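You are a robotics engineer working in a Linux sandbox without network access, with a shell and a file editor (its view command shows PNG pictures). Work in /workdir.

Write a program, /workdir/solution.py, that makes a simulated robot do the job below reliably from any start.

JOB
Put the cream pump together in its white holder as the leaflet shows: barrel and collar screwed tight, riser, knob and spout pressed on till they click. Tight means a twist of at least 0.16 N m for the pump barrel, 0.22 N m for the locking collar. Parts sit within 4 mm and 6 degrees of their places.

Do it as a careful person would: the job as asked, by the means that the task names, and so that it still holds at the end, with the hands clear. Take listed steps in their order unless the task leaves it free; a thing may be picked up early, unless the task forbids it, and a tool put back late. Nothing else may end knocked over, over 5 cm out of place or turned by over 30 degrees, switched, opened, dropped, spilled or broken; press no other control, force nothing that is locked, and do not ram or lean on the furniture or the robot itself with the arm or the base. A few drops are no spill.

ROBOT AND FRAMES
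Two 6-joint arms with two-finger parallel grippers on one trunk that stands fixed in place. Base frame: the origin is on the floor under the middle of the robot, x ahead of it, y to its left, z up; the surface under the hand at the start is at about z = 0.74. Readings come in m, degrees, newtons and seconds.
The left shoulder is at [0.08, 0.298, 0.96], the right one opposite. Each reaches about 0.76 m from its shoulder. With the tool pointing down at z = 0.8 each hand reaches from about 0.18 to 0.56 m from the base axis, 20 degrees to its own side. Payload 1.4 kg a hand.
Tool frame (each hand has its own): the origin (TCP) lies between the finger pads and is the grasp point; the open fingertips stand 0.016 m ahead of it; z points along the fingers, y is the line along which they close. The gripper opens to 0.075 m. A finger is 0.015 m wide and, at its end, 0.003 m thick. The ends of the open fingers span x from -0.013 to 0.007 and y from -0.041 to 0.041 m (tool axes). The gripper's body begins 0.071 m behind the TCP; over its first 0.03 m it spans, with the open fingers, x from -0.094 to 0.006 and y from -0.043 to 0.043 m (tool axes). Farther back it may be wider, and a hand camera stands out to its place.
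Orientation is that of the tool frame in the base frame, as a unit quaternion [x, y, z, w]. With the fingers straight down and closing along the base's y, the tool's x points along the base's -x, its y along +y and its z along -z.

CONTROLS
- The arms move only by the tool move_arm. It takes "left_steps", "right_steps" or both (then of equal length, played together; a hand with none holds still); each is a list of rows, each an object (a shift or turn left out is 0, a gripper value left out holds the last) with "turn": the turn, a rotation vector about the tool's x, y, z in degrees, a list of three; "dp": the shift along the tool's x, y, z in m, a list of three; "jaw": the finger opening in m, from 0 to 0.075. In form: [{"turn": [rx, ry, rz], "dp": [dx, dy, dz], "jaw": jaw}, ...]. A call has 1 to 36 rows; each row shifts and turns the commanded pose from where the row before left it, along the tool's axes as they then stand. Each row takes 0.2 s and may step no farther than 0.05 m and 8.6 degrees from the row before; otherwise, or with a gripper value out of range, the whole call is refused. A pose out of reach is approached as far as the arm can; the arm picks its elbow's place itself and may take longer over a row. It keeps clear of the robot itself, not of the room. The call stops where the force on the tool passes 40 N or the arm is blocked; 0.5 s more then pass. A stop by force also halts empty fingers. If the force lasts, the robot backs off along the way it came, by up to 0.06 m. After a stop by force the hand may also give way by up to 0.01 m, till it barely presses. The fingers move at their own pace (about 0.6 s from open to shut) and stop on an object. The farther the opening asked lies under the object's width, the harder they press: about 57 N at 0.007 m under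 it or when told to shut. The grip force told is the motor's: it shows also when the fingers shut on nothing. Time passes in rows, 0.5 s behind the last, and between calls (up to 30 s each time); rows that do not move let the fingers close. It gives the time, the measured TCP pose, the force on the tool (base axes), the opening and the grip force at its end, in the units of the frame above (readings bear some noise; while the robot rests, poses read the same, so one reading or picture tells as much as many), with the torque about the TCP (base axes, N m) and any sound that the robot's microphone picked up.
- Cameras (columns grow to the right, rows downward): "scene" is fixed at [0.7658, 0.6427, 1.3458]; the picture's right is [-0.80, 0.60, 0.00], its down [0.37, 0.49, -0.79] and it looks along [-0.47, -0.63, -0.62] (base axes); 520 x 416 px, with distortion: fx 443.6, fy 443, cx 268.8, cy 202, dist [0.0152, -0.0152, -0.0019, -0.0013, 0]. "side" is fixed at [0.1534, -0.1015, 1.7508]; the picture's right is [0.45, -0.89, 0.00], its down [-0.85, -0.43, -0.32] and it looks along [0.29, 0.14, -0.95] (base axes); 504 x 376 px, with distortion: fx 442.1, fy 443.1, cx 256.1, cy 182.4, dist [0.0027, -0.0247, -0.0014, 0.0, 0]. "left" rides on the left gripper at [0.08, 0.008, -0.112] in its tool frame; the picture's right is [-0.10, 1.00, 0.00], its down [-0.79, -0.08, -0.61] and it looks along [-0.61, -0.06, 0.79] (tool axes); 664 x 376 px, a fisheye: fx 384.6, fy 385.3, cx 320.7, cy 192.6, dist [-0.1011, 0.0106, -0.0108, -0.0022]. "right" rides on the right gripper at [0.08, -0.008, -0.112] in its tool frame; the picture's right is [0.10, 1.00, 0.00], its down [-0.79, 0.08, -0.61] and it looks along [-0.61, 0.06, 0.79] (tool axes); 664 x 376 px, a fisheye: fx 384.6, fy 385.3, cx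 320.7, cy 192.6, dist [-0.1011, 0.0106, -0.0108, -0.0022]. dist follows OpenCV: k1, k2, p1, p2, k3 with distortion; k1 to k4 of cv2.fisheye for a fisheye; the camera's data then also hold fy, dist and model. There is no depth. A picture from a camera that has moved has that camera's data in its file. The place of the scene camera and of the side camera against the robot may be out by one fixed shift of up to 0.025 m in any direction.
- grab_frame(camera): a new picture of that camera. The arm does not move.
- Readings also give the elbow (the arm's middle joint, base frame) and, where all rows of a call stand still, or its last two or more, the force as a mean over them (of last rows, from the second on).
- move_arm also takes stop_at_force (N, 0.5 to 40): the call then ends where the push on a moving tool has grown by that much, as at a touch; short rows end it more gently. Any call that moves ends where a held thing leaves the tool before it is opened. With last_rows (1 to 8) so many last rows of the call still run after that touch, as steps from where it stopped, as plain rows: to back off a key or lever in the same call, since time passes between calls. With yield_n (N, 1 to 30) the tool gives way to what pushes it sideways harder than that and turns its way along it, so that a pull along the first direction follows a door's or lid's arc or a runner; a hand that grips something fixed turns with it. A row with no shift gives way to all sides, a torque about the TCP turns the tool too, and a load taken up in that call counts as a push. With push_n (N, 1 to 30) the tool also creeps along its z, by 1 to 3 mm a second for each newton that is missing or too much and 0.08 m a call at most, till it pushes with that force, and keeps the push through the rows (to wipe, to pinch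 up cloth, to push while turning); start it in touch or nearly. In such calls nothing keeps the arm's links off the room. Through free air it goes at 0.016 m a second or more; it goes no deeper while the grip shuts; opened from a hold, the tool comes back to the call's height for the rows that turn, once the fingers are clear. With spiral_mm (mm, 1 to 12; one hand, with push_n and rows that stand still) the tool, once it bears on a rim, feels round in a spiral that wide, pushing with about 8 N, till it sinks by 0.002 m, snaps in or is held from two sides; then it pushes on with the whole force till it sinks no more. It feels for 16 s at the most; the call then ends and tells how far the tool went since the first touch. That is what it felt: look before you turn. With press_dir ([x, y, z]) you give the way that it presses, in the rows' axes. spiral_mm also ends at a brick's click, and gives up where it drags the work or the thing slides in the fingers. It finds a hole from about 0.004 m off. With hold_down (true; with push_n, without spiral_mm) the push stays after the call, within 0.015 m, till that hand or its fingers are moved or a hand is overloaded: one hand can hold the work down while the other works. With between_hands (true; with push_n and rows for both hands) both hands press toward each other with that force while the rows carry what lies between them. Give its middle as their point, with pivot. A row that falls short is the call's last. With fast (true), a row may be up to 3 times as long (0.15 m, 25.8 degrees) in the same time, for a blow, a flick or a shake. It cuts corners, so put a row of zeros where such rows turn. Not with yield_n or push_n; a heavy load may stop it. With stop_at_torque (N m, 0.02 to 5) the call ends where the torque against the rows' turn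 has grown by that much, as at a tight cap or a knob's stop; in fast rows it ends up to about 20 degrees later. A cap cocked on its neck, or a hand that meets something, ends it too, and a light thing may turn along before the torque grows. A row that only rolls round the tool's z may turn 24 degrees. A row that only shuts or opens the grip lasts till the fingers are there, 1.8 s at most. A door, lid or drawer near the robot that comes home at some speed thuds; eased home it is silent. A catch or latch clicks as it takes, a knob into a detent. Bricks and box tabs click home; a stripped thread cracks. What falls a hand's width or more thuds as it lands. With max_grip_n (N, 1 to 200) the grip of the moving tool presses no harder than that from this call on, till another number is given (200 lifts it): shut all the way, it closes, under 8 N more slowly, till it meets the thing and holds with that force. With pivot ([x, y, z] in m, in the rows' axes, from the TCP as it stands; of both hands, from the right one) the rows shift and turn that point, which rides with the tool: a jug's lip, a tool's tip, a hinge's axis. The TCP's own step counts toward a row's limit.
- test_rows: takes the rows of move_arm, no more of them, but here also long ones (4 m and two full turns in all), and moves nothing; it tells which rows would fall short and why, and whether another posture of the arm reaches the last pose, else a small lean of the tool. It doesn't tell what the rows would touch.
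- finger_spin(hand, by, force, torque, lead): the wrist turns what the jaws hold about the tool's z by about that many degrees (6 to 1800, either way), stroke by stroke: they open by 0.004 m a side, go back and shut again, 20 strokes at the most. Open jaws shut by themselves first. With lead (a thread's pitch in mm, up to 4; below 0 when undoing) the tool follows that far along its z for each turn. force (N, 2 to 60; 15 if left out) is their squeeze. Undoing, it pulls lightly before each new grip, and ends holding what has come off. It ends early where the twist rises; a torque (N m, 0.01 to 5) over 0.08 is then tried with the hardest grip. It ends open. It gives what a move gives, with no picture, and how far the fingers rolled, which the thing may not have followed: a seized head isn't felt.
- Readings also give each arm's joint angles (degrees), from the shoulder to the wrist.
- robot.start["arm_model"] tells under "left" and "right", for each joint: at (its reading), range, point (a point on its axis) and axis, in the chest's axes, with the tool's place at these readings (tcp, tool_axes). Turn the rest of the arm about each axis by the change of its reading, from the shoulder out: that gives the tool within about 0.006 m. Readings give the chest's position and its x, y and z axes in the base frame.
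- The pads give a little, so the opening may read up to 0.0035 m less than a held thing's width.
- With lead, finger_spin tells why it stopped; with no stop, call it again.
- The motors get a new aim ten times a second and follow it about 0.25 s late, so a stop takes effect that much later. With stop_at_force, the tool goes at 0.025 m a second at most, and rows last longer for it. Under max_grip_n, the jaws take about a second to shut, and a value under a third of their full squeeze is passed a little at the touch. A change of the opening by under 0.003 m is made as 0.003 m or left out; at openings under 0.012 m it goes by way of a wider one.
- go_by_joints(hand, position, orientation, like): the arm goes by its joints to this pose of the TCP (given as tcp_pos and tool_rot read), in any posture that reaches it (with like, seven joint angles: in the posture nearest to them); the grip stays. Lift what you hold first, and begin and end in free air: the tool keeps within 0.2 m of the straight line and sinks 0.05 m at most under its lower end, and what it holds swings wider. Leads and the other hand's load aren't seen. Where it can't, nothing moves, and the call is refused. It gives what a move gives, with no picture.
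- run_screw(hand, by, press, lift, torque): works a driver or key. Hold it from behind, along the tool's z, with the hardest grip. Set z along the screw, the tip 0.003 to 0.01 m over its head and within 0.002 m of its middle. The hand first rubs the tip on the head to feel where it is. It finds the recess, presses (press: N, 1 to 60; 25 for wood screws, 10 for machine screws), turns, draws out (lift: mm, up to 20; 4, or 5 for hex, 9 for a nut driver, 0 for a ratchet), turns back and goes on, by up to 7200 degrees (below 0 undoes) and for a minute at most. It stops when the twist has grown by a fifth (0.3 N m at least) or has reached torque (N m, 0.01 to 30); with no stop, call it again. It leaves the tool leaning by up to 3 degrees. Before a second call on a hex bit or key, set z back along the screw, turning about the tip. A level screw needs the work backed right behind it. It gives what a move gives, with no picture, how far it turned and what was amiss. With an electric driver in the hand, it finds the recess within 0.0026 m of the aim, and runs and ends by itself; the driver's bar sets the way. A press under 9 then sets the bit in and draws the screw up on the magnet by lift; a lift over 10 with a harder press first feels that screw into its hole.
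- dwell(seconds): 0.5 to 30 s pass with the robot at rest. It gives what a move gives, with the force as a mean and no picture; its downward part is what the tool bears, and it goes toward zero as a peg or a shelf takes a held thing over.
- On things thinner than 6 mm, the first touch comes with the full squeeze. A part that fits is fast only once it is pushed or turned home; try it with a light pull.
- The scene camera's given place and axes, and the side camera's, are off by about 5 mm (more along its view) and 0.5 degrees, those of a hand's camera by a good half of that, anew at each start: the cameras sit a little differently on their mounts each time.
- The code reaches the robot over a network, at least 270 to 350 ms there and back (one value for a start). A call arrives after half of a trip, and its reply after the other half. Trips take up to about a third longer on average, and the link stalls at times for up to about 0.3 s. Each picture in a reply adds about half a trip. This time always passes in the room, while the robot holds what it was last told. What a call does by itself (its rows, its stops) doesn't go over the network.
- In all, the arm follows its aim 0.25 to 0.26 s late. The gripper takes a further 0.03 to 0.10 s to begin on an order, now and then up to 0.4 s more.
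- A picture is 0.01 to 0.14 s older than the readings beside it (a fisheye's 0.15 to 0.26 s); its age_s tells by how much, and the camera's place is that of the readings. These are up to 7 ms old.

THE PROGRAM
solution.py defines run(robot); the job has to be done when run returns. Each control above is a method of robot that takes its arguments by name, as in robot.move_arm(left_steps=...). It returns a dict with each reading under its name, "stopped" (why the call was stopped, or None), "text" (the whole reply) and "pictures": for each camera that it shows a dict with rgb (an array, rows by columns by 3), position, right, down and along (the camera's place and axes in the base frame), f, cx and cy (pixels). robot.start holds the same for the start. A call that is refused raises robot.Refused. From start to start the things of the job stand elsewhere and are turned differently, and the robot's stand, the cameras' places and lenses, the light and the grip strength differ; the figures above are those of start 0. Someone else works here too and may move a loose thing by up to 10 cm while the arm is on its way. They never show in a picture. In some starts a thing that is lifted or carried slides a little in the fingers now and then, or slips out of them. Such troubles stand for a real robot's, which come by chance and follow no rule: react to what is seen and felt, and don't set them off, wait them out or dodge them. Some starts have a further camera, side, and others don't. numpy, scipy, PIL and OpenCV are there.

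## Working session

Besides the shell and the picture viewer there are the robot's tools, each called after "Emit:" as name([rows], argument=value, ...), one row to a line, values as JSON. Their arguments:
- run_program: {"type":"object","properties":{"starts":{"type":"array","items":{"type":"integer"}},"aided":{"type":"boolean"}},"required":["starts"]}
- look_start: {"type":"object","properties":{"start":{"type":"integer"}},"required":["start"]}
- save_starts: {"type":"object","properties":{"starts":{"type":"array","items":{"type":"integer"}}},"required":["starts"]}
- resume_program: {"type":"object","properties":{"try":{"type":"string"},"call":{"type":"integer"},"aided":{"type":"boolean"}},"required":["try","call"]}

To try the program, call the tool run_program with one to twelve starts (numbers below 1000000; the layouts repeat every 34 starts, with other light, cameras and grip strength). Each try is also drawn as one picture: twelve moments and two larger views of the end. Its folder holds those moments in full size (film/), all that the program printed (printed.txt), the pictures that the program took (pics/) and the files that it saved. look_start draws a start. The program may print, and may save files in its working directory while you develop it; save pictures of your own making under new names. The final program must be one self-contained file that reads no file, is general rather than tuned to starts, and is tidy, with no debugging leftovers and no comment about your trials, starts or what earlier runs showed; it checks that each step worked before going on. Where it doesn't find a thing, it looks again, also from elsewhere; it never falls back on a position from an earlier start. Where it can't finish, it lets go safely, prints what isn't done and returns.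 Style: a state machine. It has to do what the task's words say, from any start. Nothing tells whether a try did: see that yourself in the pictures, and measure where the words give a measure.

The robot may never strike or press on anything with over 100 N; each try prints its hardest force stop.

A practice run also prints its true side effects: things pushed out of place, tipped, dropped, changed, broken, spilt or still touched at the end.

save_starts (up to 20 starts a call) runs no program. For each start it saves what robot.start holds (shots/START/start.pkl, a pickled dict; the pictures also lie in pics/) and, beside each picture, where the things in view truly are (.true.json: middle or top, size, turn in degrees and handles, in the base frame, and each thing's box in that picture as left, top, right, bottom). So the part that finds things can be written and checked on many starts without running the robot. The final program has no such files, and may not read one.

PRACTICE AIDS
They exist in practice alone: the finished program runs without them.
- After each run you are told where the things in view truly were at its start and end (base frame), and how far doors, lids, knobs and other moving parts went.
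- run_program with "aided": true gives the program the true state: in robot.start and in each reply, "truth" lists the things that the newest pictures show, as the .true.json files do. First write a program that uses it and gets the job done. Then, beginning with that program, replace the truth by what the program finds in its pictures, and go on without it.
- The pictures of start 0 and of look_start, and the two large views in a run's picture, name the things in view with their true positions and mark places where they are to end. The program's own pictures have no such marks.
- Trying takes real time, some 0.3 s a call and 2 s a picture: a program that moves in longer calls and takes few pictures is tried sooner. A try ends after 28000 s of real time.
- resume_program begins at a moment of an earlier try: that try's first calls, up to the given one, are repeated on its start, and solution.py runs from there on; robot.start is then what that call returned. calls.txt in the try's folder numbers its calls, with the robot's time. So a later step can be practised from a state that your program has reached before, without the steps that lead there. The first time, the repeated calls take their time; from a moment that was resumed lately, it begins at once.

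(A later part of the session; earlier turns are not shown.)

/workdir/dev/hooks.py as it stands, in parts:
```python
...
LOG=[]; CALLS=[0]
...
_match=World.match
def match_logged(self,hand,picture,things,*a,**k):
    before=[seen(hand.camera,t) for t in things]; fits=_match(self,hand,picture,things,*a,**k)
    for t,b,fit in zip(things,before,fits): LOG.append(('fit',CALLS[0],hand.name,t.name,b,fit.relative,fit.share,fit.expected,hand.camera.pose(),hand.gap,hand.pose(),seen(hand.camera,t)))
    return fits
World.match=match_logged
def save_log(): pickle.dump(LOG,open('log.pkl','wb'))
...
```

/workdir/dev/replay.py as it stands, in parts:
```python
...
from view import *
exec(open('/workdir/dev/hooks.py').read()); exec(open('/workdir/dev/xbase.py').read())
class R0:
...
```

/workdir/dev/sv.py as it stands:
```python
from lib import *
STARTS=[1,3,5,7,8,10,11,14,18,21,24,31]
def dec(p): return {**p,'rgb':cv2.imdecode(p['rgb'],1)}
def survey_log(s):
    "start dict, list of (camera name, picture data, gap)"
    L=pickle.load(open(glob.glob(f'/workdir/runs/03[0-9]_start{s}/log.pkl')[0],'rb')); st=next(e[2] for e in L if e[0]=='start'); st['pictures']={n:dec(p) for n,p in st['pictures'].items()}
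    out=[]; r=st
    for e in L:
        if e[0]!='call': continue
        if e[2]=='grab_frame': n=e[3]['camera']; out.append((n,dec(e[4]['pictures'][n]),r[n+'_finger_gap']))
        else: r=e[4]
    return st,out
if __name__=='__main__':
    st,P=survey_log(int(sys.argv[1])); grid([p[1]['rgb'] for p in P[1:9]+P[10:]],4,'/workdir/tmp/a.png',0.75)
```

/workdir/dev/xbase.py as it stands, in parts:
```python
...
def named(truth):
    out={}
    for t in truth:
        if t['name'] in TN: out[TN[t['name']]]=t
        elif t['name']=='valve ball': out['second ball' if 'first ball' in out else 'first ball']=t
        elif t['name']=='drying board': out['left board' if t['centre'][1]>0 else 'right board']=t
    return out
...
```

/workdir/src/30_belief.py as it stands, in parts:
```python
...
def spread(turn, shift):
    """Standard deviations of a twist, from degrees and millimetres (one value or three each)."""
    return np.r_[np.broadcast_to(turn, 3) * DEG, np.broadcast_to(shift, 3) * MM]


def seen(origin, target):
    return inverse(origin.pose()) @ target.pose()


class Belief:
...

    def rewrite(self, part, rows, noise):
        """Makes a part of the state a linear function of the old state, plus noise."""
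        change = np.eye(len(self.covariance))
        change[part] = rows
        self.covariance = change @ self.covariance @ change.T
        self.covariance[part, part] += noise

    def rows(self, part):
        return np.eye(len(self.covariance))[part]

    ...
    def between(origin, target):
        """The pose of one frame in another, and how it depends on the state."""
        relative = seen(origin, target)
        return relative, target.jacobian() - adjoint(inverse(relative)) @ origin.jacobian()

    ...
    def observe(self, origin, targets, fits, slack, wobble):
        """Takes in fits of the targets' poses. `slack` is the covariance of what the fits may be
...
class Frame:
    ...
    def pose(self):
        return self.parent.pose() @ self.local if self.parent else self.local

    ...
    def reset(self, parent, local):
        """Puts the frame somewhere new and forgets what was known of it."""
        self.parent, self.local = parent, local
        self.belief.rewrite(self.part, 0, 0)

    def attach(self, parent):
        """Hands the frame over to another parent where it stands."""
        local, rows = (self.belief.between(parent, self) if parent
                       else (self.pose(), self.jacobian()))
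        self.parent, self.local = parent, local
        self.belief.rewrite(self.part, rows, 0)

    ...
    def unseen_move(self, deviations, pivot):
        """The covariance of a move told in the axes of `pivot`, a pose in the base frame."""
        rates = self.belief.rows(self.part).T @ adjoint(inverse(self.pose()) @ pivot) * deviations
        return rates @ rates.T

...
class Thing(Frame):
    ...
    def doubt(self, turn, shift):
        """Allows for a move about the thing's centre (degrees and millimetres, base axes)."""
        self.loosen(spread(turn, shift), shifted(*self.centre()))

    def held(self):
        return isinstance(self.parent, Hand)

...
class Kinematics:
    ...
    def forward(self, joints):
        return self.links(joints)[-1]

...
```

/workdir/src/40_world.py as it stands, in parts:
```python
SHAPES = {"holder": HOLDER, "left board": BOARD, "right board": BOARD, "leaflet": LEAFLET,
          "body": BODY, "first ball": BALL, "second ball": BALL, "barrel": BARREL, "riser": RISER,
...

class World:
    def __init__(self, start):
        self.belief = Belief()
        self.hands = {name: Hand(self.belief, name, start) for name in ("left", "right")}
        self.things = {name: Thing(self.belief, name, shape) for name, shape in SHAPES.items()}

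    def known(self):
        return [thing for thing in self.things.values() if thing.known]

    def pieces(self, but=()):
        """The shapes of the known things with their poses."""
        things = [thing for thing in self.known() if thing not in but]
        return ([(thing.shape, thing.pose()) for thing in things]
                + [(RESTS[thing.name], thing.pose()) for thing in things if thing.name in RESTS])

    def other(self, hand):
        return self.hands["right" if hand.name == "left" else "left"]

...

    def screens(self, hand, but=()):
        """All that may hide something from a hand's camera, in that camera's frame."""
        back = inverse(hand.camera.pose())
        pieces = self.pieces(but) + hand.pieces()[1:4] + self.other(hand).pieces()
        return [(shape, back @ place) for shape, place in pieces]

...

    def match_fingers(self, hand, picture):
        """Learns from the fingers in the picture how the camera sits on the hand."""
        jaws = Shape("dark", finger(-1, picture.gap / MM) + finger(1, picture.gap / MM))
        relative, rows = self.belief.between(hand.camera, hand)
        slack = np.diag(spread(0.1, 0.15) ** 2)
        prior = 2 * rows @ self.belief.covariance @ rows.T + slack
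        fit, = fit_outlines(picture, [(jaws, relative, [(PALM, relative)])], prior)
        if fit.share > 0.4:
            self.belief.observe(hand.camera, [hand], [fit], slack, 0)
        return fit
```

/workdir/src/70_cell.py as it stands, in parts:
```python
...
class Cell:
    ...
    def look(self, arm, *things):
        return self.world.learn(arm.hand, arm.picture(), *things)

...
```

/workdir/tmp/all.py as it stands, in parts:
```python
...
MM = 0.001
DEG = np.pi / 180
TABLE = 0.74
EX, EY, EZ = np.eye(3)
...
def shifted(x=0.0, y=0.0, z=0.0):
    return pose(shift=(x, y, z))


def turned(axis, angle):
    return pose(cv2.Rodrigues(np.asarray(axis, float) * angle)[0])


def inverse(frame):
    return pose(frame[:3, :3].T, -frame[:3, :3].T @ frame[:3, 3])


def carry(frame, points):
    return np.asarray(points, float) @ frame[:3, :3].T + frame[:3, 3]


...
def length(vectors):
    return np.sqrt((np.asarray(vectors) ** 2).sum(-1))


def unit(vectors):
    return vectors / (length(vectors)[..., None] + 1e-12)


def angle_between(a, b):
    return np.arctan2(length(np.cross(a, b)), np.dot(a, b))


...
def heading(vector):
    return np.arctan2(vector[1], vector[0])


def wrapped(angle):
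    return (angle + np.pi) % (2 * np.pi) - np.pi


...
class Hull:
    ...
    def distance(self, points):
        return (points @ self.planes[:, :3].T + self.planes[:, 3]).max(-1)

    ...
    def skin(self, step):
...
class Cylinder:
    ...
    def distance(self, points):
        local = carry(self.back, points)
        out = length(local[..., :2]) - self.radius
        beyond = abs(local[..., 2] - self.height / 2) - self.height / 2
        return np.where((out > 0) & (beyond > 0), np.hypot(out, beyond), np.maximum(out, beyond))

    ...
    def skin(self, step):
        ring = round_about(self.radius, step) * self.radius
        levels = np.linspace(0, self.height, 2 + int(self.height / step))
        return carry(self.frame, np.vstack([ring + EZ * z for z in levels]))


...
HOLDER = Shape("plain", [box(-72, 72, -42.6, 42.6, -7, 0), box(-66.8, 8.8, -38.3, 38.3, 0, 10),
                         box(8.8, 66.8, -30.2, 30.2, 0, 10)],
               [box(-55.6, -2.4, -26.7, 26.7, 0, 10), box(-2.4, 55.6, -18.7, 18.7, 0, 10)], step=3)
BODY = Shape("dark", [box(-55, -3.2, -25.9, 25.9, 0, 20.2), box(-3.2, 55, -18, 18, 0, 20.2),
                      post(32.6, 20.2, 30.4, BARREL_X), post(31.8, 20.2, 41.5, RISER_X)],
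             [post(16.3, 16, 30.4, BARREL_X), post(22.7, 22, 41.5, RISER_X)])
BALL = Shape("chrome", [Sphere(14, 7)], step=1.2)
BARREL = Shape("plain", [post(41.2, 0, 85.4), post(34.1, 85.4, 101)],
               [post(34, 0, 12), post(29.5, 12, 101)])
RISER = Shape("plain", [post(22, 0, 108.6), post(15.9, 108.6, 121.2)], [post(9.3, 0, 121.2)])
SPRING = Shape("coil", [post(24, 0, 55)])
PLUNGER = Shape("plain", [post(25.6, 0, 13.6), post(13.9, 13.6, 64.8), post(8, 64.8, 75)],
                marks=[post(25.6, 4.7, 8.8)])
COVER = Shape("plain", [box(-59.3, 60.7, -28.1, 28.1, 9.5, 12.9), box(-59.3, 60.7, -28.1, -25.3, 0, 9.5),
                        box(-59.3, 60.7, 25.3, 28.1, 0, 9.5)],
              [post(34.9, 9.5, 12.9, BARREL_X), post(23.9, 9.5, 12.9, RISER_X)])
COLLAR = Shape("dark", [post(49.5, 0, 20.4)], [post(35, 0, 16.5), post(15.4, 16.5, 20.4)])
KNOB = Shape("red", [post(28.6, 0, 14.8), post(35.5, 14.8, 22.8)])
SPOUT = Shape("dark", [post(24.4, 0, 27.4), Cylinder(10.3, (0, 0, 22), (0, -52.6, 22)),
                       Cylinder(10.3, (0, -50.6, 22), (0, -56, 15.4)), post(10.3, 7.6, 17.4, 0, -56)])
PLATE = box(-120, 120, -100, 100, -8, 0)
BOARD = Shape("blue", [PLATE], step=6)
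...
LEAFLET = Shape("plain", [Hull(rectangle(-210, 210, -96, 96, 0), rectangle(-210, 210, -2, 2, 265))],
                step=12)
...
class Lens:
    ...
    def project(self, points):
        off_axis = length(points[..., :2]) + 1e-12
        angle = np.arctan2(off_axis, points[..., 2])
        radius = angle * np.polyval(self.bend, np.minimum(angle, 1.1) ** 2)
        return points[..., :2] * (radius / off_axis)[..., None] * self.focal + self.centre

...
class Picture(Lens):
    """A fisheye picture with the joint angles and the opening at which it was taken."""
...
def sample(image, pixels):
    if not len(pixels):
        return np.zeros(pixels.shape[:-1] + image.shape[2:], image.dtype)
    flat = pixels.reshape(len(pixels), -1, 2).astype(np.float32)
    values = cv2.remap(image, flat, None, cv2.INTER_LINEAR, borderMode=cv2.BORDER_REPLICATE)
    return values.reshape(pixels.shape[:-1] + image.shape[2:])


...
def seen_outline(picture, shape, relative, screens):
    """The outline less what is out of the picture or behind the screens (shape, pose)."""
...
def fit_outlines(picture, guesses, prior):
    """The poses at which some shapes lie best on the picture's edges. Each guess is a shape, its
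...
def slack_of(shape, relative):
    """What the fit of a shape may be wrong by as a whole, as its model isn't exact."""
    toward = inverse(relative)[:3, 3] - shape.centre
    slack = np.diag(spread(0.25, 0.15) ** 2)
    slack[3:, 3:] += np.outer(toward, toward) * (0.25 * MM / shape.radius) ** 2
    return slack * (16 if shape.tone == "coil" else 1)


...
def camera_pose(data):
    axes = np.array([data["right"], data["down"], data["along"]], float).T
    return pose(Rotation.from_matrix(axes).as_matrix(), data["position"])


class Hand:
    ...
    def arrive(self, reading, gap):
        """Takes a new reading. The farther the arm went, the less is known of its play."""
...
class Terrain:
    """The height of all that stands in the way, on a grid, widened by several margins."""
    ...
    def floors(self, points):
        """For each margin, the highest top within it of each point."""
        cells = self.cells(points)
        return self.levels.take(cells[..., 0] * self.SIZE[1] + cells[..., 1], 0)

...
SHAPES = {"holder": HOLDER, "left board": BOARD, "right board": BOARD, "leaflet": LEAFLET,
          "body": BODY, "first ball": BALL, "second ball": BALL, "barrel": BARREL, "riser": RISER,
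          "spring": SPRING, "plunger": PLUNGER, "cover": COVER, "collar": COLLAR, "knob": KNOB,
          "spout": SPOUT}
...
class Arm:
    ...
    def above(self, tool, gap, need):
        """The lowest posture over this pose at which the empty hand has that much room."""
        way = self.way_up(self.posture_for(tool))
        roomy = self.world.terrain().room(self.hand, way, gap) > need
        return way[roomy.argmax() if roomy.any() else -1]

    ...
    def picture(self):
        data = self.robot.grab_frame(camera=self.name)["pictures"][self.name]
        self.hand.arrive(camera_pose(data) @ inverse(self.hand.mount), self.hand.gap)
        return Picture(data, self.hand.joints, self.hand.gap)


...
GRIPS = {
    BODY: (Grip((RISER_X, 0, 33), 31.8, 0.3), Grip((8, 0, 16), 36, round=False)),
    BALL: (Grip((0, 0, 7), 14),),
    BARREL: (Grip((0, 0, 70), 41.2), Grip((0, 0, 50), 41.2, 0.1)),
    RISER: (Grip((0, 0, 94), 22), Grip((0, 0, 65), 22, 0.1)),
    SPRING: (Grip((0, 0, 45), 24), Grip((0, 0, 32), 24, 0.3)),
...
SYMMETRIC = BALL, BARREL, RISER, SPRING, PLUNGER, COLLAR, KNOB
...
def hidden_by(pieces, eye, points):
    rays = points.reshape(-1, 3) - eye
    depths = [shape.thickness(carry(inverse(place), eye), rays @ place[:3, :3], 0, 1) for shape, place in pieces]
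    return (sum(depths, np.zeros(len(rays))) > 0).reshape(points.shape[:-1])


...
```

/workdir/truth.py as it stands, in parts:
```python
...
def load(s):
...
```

View /workdir/tmp/a.png

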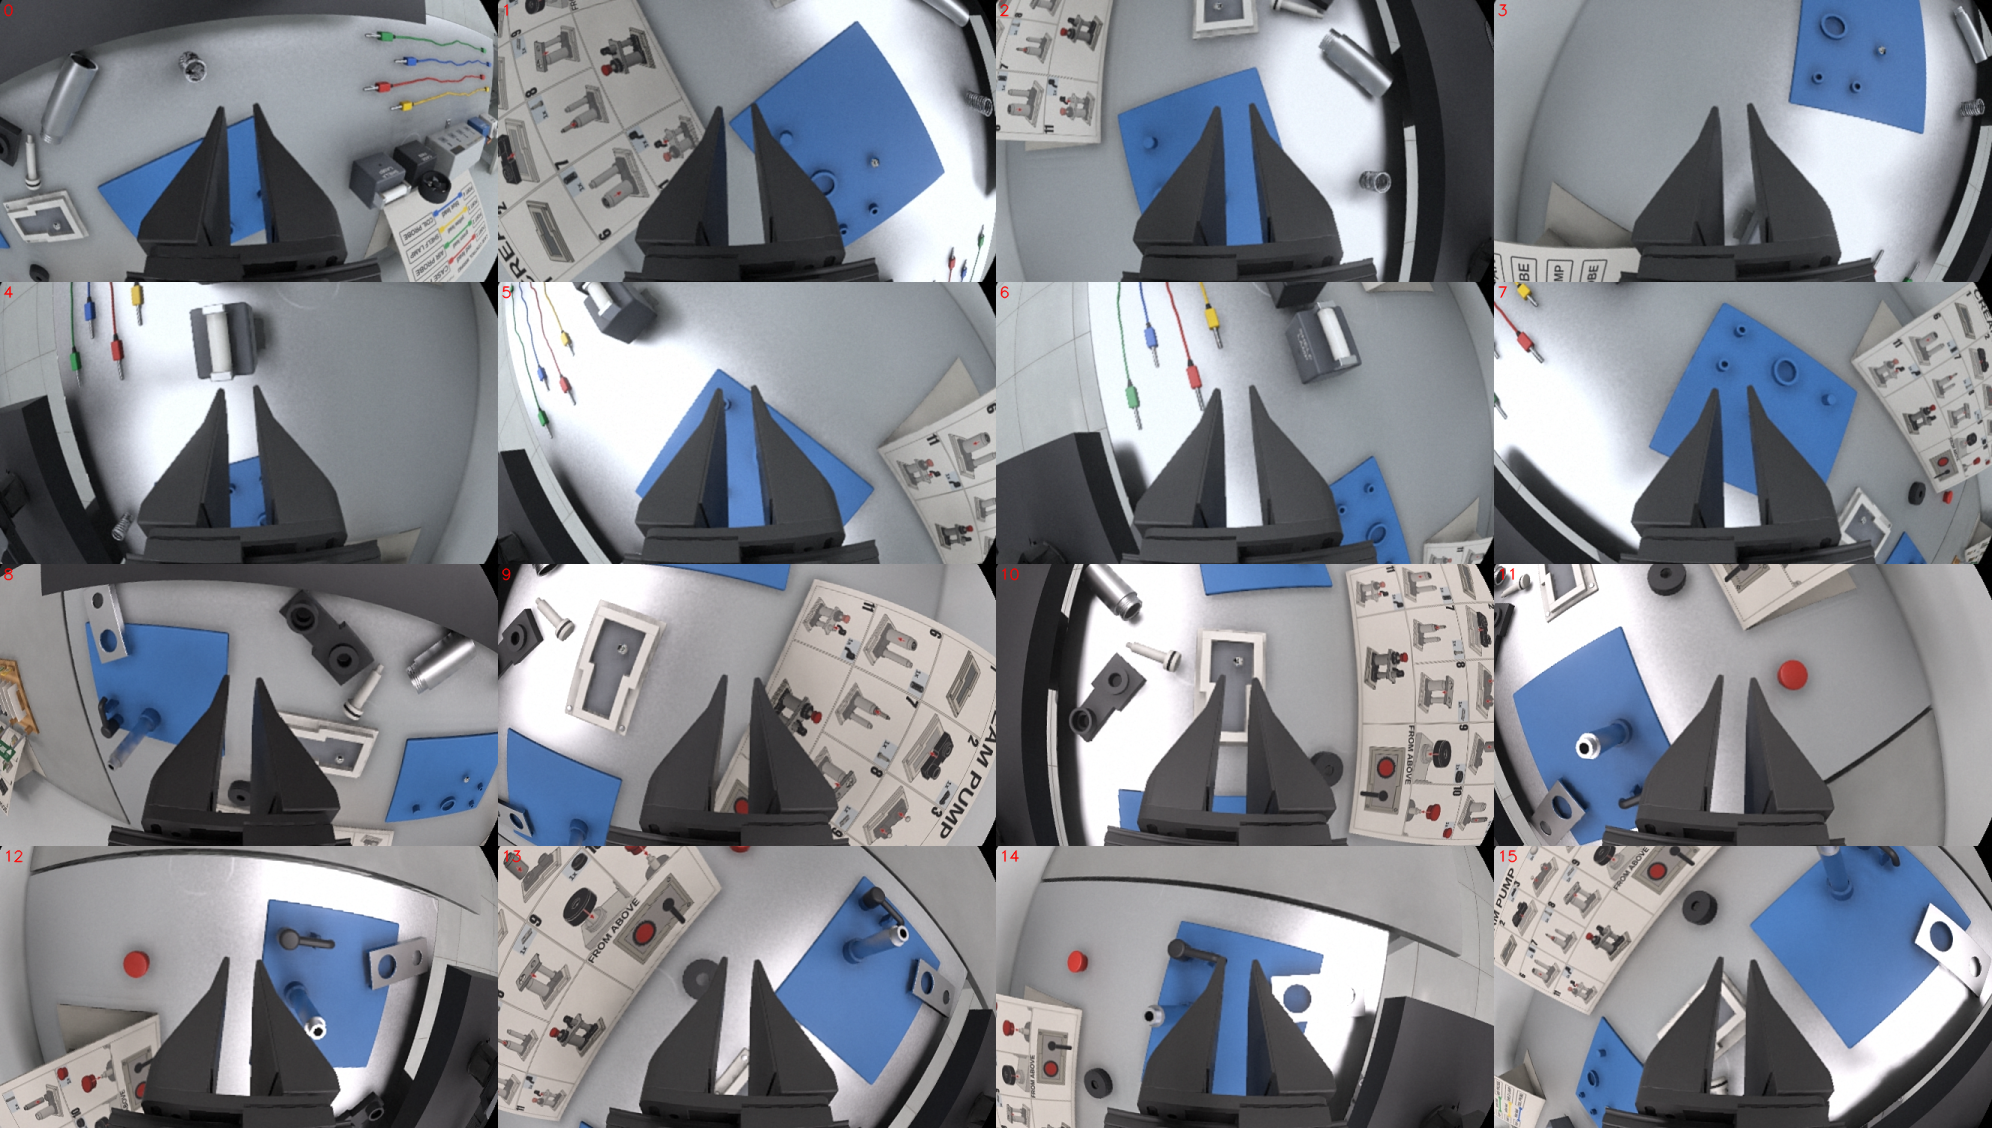

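```bash
cd /workdir && python - <<'E'
p='src/30_belief.py'; s=open(p).read()
s=s.replace('''    def rewrite(self, part, rows, noise):''','''    def dismiss(self, count):
        """Forgets the members that came last."""
        del self.members[len(self.members) - count:]
        size = self.members[-1].part.stop
        self.covariance = self.covariance[:size, :size].copy()

    def rewrite(self, part, rows, noise):''')
s=s.replace('''        change = np.eye(len(self.covariance))
        change[part] = rows
        self.covariance = change @ self.covariance @ change.T
        self.covariance[part, part] += noise
''','''        self.covariance[part] = rows @ self.covariance
        self.covariance[:, part] = self.covariance @ rows.T
        self.covariance[part, part] += noise
''')
s=s.replace('''        self.belief.rewrite(self.part, 0, 0)''','''        self.belief.rewrite(self.part, 0 * self.belief.rows(self.part), 0)''')
s=s.replace('''        return np.eye(len(self.covariance))[part]''','''        return np.eye(part.stop - part.start, len(self.covariance), part.start)''')
open(p,'w').write(s)

p='src/40_world.py'; s=open(p).read()
a=s.index('    def screens('); b=s.index('    def match_fingers(')
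s=s[:a]+'''    def screens(self, view, but=()):
        """All that may hide something in a view, in its camera's frame."""
        back = inverse(view.camera.pose())
        return [(shape, back @ place) for shape, place in self.pieces(but)] + view.robot

    def match(self, view, things, wobble):
        """Fits some things to a view together, and learns from those that fit."""
        guesses = [(thing.shape, seen(view.camera, thing), self.screens(view, [thing])) for thing in things]
        rows = np.vstack([self.belief.between(view.camera, thing)[1] for thing in things])
        slacks = [slack_of(shape, relative) for shape, relative, _ in guesses]
        prior = rows @ (self.belief.covariance + 6 * wobble) @ rows.T + block_diag(*slacks)
        fits = fit_outlines(view.picture, guesses, prior)
        good = [found for found in zip(things, fits, slacks) if found[1].share > GOOD_FIT]
        if good:
            self.belief.observe(view.camera, [found[0] for found in good], [found[1] for found in good],
                                block_diag(*(found[2] for found in good)), wobble)
        return fits

    def learn(self, view, *things):
        """Places the camera by the things at rest, and then fits each of these."""
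        resting = [thing for thing in self.known() if not thing.held() and thing not in things
                   and thing.shape is not LEAFLET and view.shows(thing)]
        anchors = [thing for thing in resting + list(things) if not thing.held() and thing.shape is not BALL]
        fits = dict(zip(anchors, self.match(view, anchors, view.wobble()))) if anchors else {}
        for thing in things:
            if thing not in fits or fits[thing].share < GOOD_FIT:
                wobble = thing.wobble() + (thing.parent.wobble() if thing.held() and thing.parent is not view.hand else 0)
                fits[thing], = self.match(view, [thing], wobble)
        return [fits[thing] for thing in things]

'''+s[b:]
s=s.replace('''

class World:''','''GOOD_FIT = 0.42


class View:
    """A picture with its camera's frame and the pieces of the robot that may be in it."""

    def __init__(self, world, hand, picture):
        self.hand, self.camera, self.picture = hand, hand.camera, picture
        back = inverse(hand.camera.pose())
        self.robot = [(shape, back @ place) for shape, place in hand.pieces()[1:4] + world.other(hand).pieces()]

    def keep(self):
        """Gives the view a frame of its own, so that it stays of use when the hand moves on."""
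        self.camera = Frame(self.hand.belief, self.camera, np.eye(4), np.zeros(6))
        self.camera.attach(None)
        return self

    def wobble(self):
        if self.camera is self.hand.camera:
            return self.hand.wobble()
        return self.camera.unseen_move(spread(0.2, 1), self.camera.pose())

    def shows(self, thing):
        points = carry(seen(self.camera, thing), thing.shape.skin[::7])
        return (self.picture.shows(self.picture.project(points)) & (length(points) < 0.45)).mean() > 0.1


class World:''')
open(p,'w').write(s)
p='src/70_cell.py'; s=open(p).read()
s=s.replace("return self.world.learn(arm.hand, arm.picture(), *things)","return self.world.learn(View(self.world, arm.hand, arm.picture()), *things)")
open(p,'w').write(s)
p='dev/hooks.py'; s=open(p).read()
a=s.index('def match_logged'); b=s.index('World.match=')
s=s[:a]+'''def match_logged(self,view,things,*a,**k):
    before=[seen(view.camera,t) for t in things]; fits=_match(self,view,things,*a,**k); C=view.camera.pose()
    for t,b,fit in zip(things,before,fits): LOG.append(('fit',view.picture.call,view.hand.name,t.name,b,fit.relative,fit.share,fit.expected,C,view.picture.gap,C@view.robot[0][1],seen(view.camera,t)))
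    return fits
_pinit=Picture.__init__
def pinit(self,*a): _pinit(self,*a); self.call=CALLS[0]
Picture.__init__=pinit
'''+s[b:]
open(p,'w').write(s)
E
cat > src/60_search.py <<'E'


# ---------------------------------------------------------------------------------------------
# Finding things whose places aren't known, in several views from above.
# ---------------------------------------------------------------------------------------------

UPRIGHT, INVERTED = np.eye(4), turned(EY, np.pi)
ON_SIDE = [turned(EX, 90 * DEG), turned(EX, -90 * DEG)]


def lying(angle=90):
    return turned(EY, angle * DEG)


# How each shape can rest, the likeliest way first.
ATTITUDES = {
    HOLDER: [UPRIGHT], LEAFLET: [UPRIGHT], BALL: [UPRIGHT],
    BODY: [UPRIGHT, *ON_SIDE, INVERTED], COVER: [UPRIGHT, INVERTED],
    BARREL: [lying(), UPRIGHT, INVERTED], RISER: [UPRIGHT, lying()], SPRING: [UPRIGHT, lying()],
    PLUNGER: [UPRIGHT, lying(96.5)], COLLAR: [UPRIGHT, INVERTED, lying()],
    KNOB: [UPRIGHT, INVERTED, lying(77)], SPOUT: [UPRIGHT, lying(), lying(-90)],
}
BENCH = np.moveaxis(np.mgrid[0.15:0.83:4 * MM, -0.6:0.56:4 * MM], 0, -1)


def ground_seen(view, spots):
    """Where points of the table fall in a view, and whether the robot leaves them in sight."""
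    points = carry(inverse(view.camera.pose()), np.dstack([spots, np.full(spots.shape[:2], TABLE)]))
    pixels = view.picture.project(points)
    visible = view.picture.shows(pixels) & (length(points) < 0.55)
    visible[visible] = ~hidden_by(view.robot, np.zeros(3), points[visible])
    return pixels, visible


def find_boards(views):
    """The rough poses of the two blue boards, the left one first."""
    votes = np.zeros(BENCH.shape[:2], np.float32)
    for view in views:
        pixels, visible = ground_seen(view, BENCH)
        red, _, blue = np.moveaxis(sample(view.picture.rgb, pixels).astype(float), -1, 0)
        votes += visible * np.where(blue > 1.4 * red + 10, 1, -0.5)
    votes, boards = np.clip(votes, -0.5, 1), []
    around = np.moveaxis(np.mgrid[-40:41, -40:41, 0:1], 0, -1)[:, :, 0] * 4 * MM
    turns = [turned(EZ, yaw * DEG) for yaw in range(-180, 0, 3)]
    stencils = [np.float32(PLATE.distance(around @ turn[:3, :3] - 4 * MM * EZ) < 0) for turn in turns]
    for _ in range(2):
        scores = np.array([cv2.filter2D(votes, -1, stencil / stencil.sum()) for stencil in stencils])
        turn, *spot = np.unravel_index(scores.argmax(), scores.shape)
        if scores.max() > 0.3:
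            boards.append(shifted(*BENCH[tuple(spot)], TABLE + 8 * MM) @ turns[turn])
            votes[length(BENCH - BENCH[tuple(spot)]) < 0.14] = -0.5
    return sorted(boards, key=lambda board: -board[1, 3])


class Chart:
    """A view laid flat on the table. For each of several directions it tells where an edge runs
    that no known thing accounts for (above 0), and where none does (below 0)."""
    CELL, SIZE, DIRECTIONS = 2 * MM, 440, 8

    def __init__(self, world, view):
        self.eye = view.camera.pose()[:3, 3]
        ticks = (np.arange(self.SIZE // 2) * 2 + 0.5 - self.SIZE / 2) * self.CELL
        spots = self.eye[:2] + np.dstack(np.meshgrid(ticks, ticks, indexing="ij"))
        pixels, visible = ground_seen(view, spots)
        tall = [piece for piece in world.pieces() if piece[0] in (*GRIPS, LEAFLET)]
        visible[visible] = ~hidden_by(tall, self.eye, np.pad(spots[visible], ((0, 0), (0, 1)), constant_values=TABLE))
        visible = cv2.resize(cv2.erode(np.uint8(visible), None), None, fx=2, fy=2)
        self.visible = visible.copy()
        for shape, place in world.pieces():
            points = carry(place, shape.outline(carry(inverse(place), self.eye)).points)
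            for row, column in self.cells(points):
                cv2.circle(visible, (int(column), int(row)), 1 + round(shape.step / 2 / self.CELL), 0, -1)
        visible[[0, -1]] = visible[:, [0, -1]] = 0
        smooth = cv2.GaussianBlur(view.picture.rgb.astype(np.float32), (0, 0), 0.8)
        flat = sample(smooth, cv2.resize(pixels, None, fx=4, fy=4))
        slopes = [cv2.Scharr(flat, -1, dx, 1 - dx, scale=1 / 32) for dx in (0, 1)]
        faint, layers = 0.8 + 2 * view.picture.slopes[2], []
        for angle in np.arange(self.DIRECTIONS) * np.pi / self.DIRECTIONS:
            across, along = (np.sqrt(cv2.transform(cv2.blur(
                slopes[0] * np.cos(way) + slopes[1] * np.sin(way), (2, 2)) ** 2, np.full((1, 3), 1 / 3)))
                             for way in (angle + np.pi / 2, angle))
            strength = np.maximum(across - 1.2 * along, 0)
            merit = cv2.dilate(strength ** 2 / (strength ** 2 + 2 * faint ** 2), np.ones((5, 5)))
            merit = cv2.resize(merit, None, fx=0.5, fy=0.5, interpolation=cv2.INTER_AREA)
            usual = cv2.blur(merit * visible, (19, 19)) / (cv2.blur(np.float32(visible), (19, 19)) + 0.01)
            layers.append((merit - np.maximum(usual, 0.3)) * visible)
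        self.layers = np.array(layers, np.float32)

    def cells(self, points):
        scale = np.float32((self.eye[2] - TABLE) / self.CELL) / np.maximum(np.float32(self.eye[2]) - points[..., 2:], 0.01)
        cells = (points[..., :2] - np.float32(self.eye[:2])) * scale + np.float32(self.SIZE / 2 + 0.5)
        return np.clip(cells, 0, self.SIZE - 1).astype(np.int32)

    def evidence(self, shape, attitude, yaws, centres):
        """For each of these centres near one another, and each yaw, the sum along the outline."""
        sight = self.eye - centres.mean(0)
        ring = sketches(shape, attitude, min(round(angle_between(sight, EZ) / (12 * DEG)), 4))
        rows = ring[np.rint((heading(sight) - yaws) / (2 * np.pi) * len(ring)).astype(int) % len(ring)]
        turns = Rotation.from_rotvec(yaws[:, None] * EZ).as_matrix().transpose(0, 2, 1)
        points, ways = rows[..., :3] @ turns, rows[..., 3:6] @ turns
        rays = sight - points
        flat = ways[..., :2] - rays[..., :2] * ways[..., 2:] / rays[..., 2:]
        layer = np.rint(np.arctan2(flat[..., 1], flat[..., 0]) / np.pi * self.DIRECTIONS).astype(np.int32)
        cells = self.cells(np.float32(centres)[:, None, None] + np.float32(points))
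        found = self.layers.take((layer % self.DIRECTIONS * self.SIZE + cells[..., 0]) * self.SIZE + cells[..., 1])
        return np.einsum("cyp,yp->cy", found, np.float32(rows[..., 6] * np.minimum(length(flat), 1)))


def resting(shape, attitude):
    """The pose of a shape that rests on z = 0 with its centre over the origin."""
    place = ATTITUDES[shape][attitude] @ shifted(*-shape.centre)
    return shifted(z=-carry(place, shape.skin)[:, 2].min()) @ place


@lru_cache(maxsize=None)
def sketches(shape, attitude, lean):
    """Some points of the outline with their directions and weights, as seen from all round."""
    place, ring = ATTITUDES[shape][attitude] @ shifted(*-shape.centre), []
    for azimuth in range(0, 360, 20 if lean else 360):
        eye = carry(turned(EZ, azimuth * DEG) @ turned(EY, lean * 12 * DEG), 0.35 * EZ)
        outline = shape.outline(carry(inverse(place), eye))
        weights = np.cumsum(np.where(outline.outer, 1, 0.5) * length(np.cross(outline.ways @ place[:3, :3].T, unit(eye))))
        count = int(np.clip(shape.radius / (1.5 * MM), 16, 100))
        outline = outline[np.searchsorted(weights, (np.arange(count) + 0.5) / count * weights[-1])]
        ring.append(np.c_[carry(place, outline.points), outline.ways @ place[:3, :3].T,
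                          np.full(count, weights[-1] / count * shape.step / (8 * MM))])
    return np.array(ring)


def candidates(charts, floor, shape, attitude, count):
    """The likeliest poses of a shape that rests in this attitude, with their scores."""
    place = resting(shape, attitude)
    spread_out = length(carry(place, shape.skin)[:, :2]).max()
    steps = 1 if shape in SYMMETRIC and abs(place[2, 2]) > 0.99 else int(np.clip(spread_out / (1.4 * MM), 12, 120))
    yaws = np.arange(steps) * 2 * np.pi / steps
    if shape in (HOLDER, LEAFLET):
        yaws = yaws[abs(yaws - 1.5 * np.pi) < 25 * DEG]
    size = (1 + 2 * int(spread_out / (8 * MM)),) * 2
    heights = cv2.blur(np.minimum(floor, TABLE + 8 * MM), size) if shape is not BALL else floor
    centres = np.dstack([BENCH, heights + carry(place, shape.centre)[2]])
    scores = np.zeros((*floor.shape, len(yaws)), np.float32)
    for row, column in itertools.product(*(range(0, cells, 16) for cells in floor.shape)):
        tile = np.s_[row:row + 16, column:column + 16]
        for chart in charts:
            if shape is LEAFLET or chart.visible[tuple(chart.cells(centres[tile][::5, ::5]).T)].any():
                scores[tile] += chart.evidence(shape, attitude, yaws, centres[tile].reshape(-1, 3)).reshape(scores[tile].shape)
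    found = []
    for _ in range(count):
        row, column, yaw = np.unravel_index(scores.argmax(), scores.shape)
        found.append((scores.max(), shifted(*BENCH[row, column], heights[row, column]) @ turned(EZ, yaws[yaw]) @ place))
        near = length(BENCH - BENCH[row, column]) < max(0.015, 0.5 * spread_out)
        scores[near[..., None] & (np.cos(yaws - yaws[yaw]) > -0.5)] = -np.inf
    return found
E
cat > dev/s1.py <<'E'
from sv import *
def replay(s):
    st,P=survey_log(s); W=World(st); views=[]
    for n,h in W.hands.items(): W.match_fingers(h,Picture(st['pictures'][n],h.joints,h.gap))
    for i,(n,d,gap) in enumerate(P):
        h=W.hands[n]
        if i==9: l=W.hands['left']; l.arrive(l.nominal.forward(np.array([10,-12,108,66,0,0])*DEG),gap)
        h.arrive(camera_pose(d)@inverse(h.mount),gap); p=Picture(d,h.joints,gap)
        if i%9==0: W.match_fingers(h,p)
        else: views.append(View(W,h,p).keep())
    return W,views
def boards(W,views,T=None):
    B=find_boards(views)
    for n,b in zip(('left board','right board'),B):
        th=W.things[n]; th.reset(None,b); th.doubt((0.02,0.02,5),(15,15,0.05)); th.known=True
    out=[]
    amount=lambda v:sum(len(seen_outline(v.picture,BOARD,seen(v.camera,t),v.robot)) for t in W.known())
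    for v in sorted(views,key=amount,reverse=True):
        ts=[t for t in W.known() if v.shows(t)]
        if ts: out+=['%s%.2f'%(v.hand.name[0],max(W.match(v,ts,v.wobble()),key=lambda f:f.expected).share)]
    return B,out
if __name__=='__main__':
  for s in map(int,sys.argv[1].split(',')) if len(sys.argv)>1 else STARTS:
    t0=time.time(); W,views=replay(s); T=named(load(s)); t1=time.time(); B,out=boards(W,views)
    print(s,'%.1f %.1f'%(t1-t0,time.time()-t1),' '.join(out))
    for n,b in zip(('left board','right board'),B):
        if n in T: e=lambda p:np.r_[(p[:2,3]-T[n]['centre'][:2])*1e3,wrapped(heading(p[:3,0])-T[n]['yaw']*DEG)/DEG].round(1); print('   ',e(b),e(W.things[n].pose()),end='')
    print()
E
cd dev; python s1.py
```

```text
1 0.5 2.0 r0.69 r0.74 l0.58 l0.74 r0.78 r0.72 r0.82 l0.75 l0.59 l0.80 r0.76 l0.78 r0.66 l0.66 r0.78 l0.79
    [  5. -14.  -2.] [0.8 0.8 0.1]    [-4.  2. -3.] [ 1.   1.4 -0.2]
3 0.5 2.0 r0.67 l0.66 r0.73 l0.81 r0.76 r0.76 l0.74 l0.82 l0.76 l0.85 l0.73 r0.79 r0.76 l0.79 r0.62 r0.71
    [6. 1. 0.] [ 2.   0.3 -0.2]    [ 2.  4. -1.] [ 0.3  0.9 -0.2]
5 0.5 1.9 r0.66 r0.70 l0.72 l0.68 l0.62 r0.79 r0.72 l0.79 r0.64 r0.80 r0.71 l0.65 r0.64 l0.69 l0.00
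    [ 6. -9.  0.] [-1.5  2.3  0.1]    [ 5. -8.  0.] [-0.1 -7.7  0.4]
7 0.5 2.0 l0.77 r0.59 r0.69 l0.58 r0.76 r0.73 r0.77 l0.80 l0.81 r0.77 r0.73 l0.81 r0.73 l0.79 l0.77 l0.55
    [-1.  7.  1.] [ 2.9  1.6 -0.1]    [-3. -9. -3.] [ 2.1 -4.4 -0. ]
8 0.5 2.0 r0.56 l0.73 l0.80 r0.70 l0.73 r0.69 r0.59 r0.78 r0.47 l0.78 r0.23 l0.73 l0.66 l0.76 r0.69 l0.73
    [-14.  -6.   5.] [ 0.8  3.7 -0.5]    [ 1. -4.  3.] [ 0.6 -4.2 -0.2]
10 0.5 2.1 l0.77 r0.70 r0.72 l0.77 r0.73 l0.69 l0.73 r0.70 l0.74 l0.78 r0.68 r0.71 l0.70 l0.70 r0.60 r0.71
    [-5. -1.  0.] [0.4 1.2 0.1]    [-6. -8. -1.] [ 0.2 -0.2 -0.6]
11 0.5 2.1 r0.55 r0.76 r0.70 r0.67 r0.65 l0.79 l0.73 l0.75 r0.77 l0.64 r0.74 r0.64 l0.81 l0.78 l0.76 l0.54
    [11. -4.  1.] [ 1.2  1.9 -0.4]    [-1. -8.  1.] [ 0.3 -6.1 -0.2]
14 0.5 2.1 r0.58 r0.71 r0.79 r0.77 l0.84 l0.81 l0.75 l0.82 r0.76 r0.68 r0.73 l0.82 r0.63 l0.77 l0.71 l0.75
    [ 4. -2. -2.] [ 1.1  2.  -0.2]    [-5. -5.  2.] [ 1.3 -6.5 -0.2]
18 0.5 2.0 l0.52 r0.71 r0.85 l0.63 l0.65 r0.77 l0.72 r0.80 l0.65 r0.81 l0.41 l0.51 r0.76 r0.74 r0.73 l0.74
    [-8.  3.  0.] [ 1.8  1.3 -0.1]    [0. 6. 0.] [0.8 0.5 0. ]
21 0.5 1.9 r0.65 r0.61 l0.66 r0.67 l0.71 l0.48 r0.78 l0.43 r0.71 r0.74 r0.71 l0.75 l0.52 l0.00
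    [14.  4.  0.] [-0.2 -6.3  0.4]
24 0.5 2.0 r0.74 l0.57 r0.77 l0.61 r0.63 l0.63 l0.60 l0.50 l0.49 r0.74 r0.78 r0.74 r0.75 l0.59 l0.61 r0.70
    [ 0. -3.  2.] [0.7 2.3 0.1]    [6. 6. 3.] [-4.9 -2.5 -0. ]
31 0.5 2.0 r0.56 l0.67 l0.74 r0.60 r0.58 l0.72 r0.32 r0.71 l0.82 r0.67 r0.72 l0.74 l0.73 l0.70 r0.66 l0.69
    [ 15. -11.  -3.] [-2.2  3.9 -0.4]    [-2.  3.  1.] [-1.8 -6.5  0.2]
```

```bash
cd /workdir/dev && cat > s2.py <<'E'
from s1 import *
def floor_of(W):
    t=Terrain([p for p in W.pieces() if p[0] in (BOARD,HOLDER)]); return t.floors(BENCH)[...,0].astype(float)
if __name__=='__main__':
  for s in map(int,sys.argv[1].split(',')):
    W,views=replay(s); T=named(load(s)); boards(W,views); t0=time.time()
    charts=[Chart(W,v) for v in views]; floor=floor_of(W); print(s,'charts %.1f'%(time.time()-t0))
    for n,sh in SHAPES.items():
        if sh is BOARD or n=='second ball': continue
        for a in range(len(ATTITUDES[sh])):
            if a>1 or (a==1 and sh not in (BARREL,SPRING,PLUNGER)): continue
            t0=time.time(); C=candidates(charts,floor,sh,a,4); t=T.get(n)
            print('%-10s %d %.1fs'%(n,a,time.time()-t0),t and t['tilt'],' | '.join('%.0f '%sc+(str(((carry(p,sh.centre)-t['centre'])*1e3).round().astype(int)[:2]) if t else str(p[:2,3].round(3))+'%.0f'%(heading(p[:3,0])/DEG)) for sc,p in C))
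E
python s2.py 11
```

```text
11 charts 5.6
holder     0 3.3s None 135 [ 0.39 -0.1 ]-92 | 52 [ 0.63  -0.244]-92 | 39 [ 0.622 -0.008]-92 | 31 [0.238 0.504]-92
leaflet    0 34.7s None 124 [ 0.678 -0.1  ]-90 | 36 [0.678 0.064]-90 | 33 [ 0.682 -0.356]-90 | 25 [ 0.682 -0.24 ]-90
body       0 11.7s 0 78 [-2 -2] | 61 [  10 -298] | 49 [158  22] | 34 [38 42]
first ball 0 0.3s 0 8 [ 75 337] | 8 [-141   17] | 8 [35 37] | 8 [-201 -371]
barrel     0 9.1s 90 45 [2 2] | 39 [-2  2] | 27 [  22 -442] | 27 [  10 -446]
barrel     1 0.4s 90 15 [378  54] | 15 [ 382 -190] | 13 [ 410 -234] | 13 [ 298 -234]
riser      0 0.4s 0 34 [ 1 -6] | 13 [281 394] | 12 [205 390] | 12 [205 450]
spring     0 0.3s 0 19 [-1  3] | 18 [ 403 -229] | 17 [ 391 -113] | 14 [ 391 -569]
spring     1 3.0s 0 24 [ 375 -233] | 23 [ 143 -309] | 23 [  71 -585] | 22 [  71 -585]
plunger    0 0.4s 96 31 [-72 242] | 24 [ -4 534] | 21 [320 114] | 21 [ -12 -330]
plunger    1 5.1s 96 41 [ 0 -2] | 27 [ 72 -10] | 24 [ 52 -30] | 24 [96 26]
cover      0 11.8s 6 99 [-1 -6] | 72 [ -1 -10] | 63 [ -9 294] | 57 [-13 294]
collar     0 0.3s 0 55 [ 4 -3] | 25 [-264 -215] | 23 [-252 -203] | 19 [-268  105]
knob       0 0.3s 0 39 [ 2 -3] | 30 [-346  -27] | 16 [-402  229] | 16 [  6 333]
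spout      0 4.7s 1 35 [-102  369] | 22 [-54 345] | 20 [ -6 397] | 19 [206 221]
```

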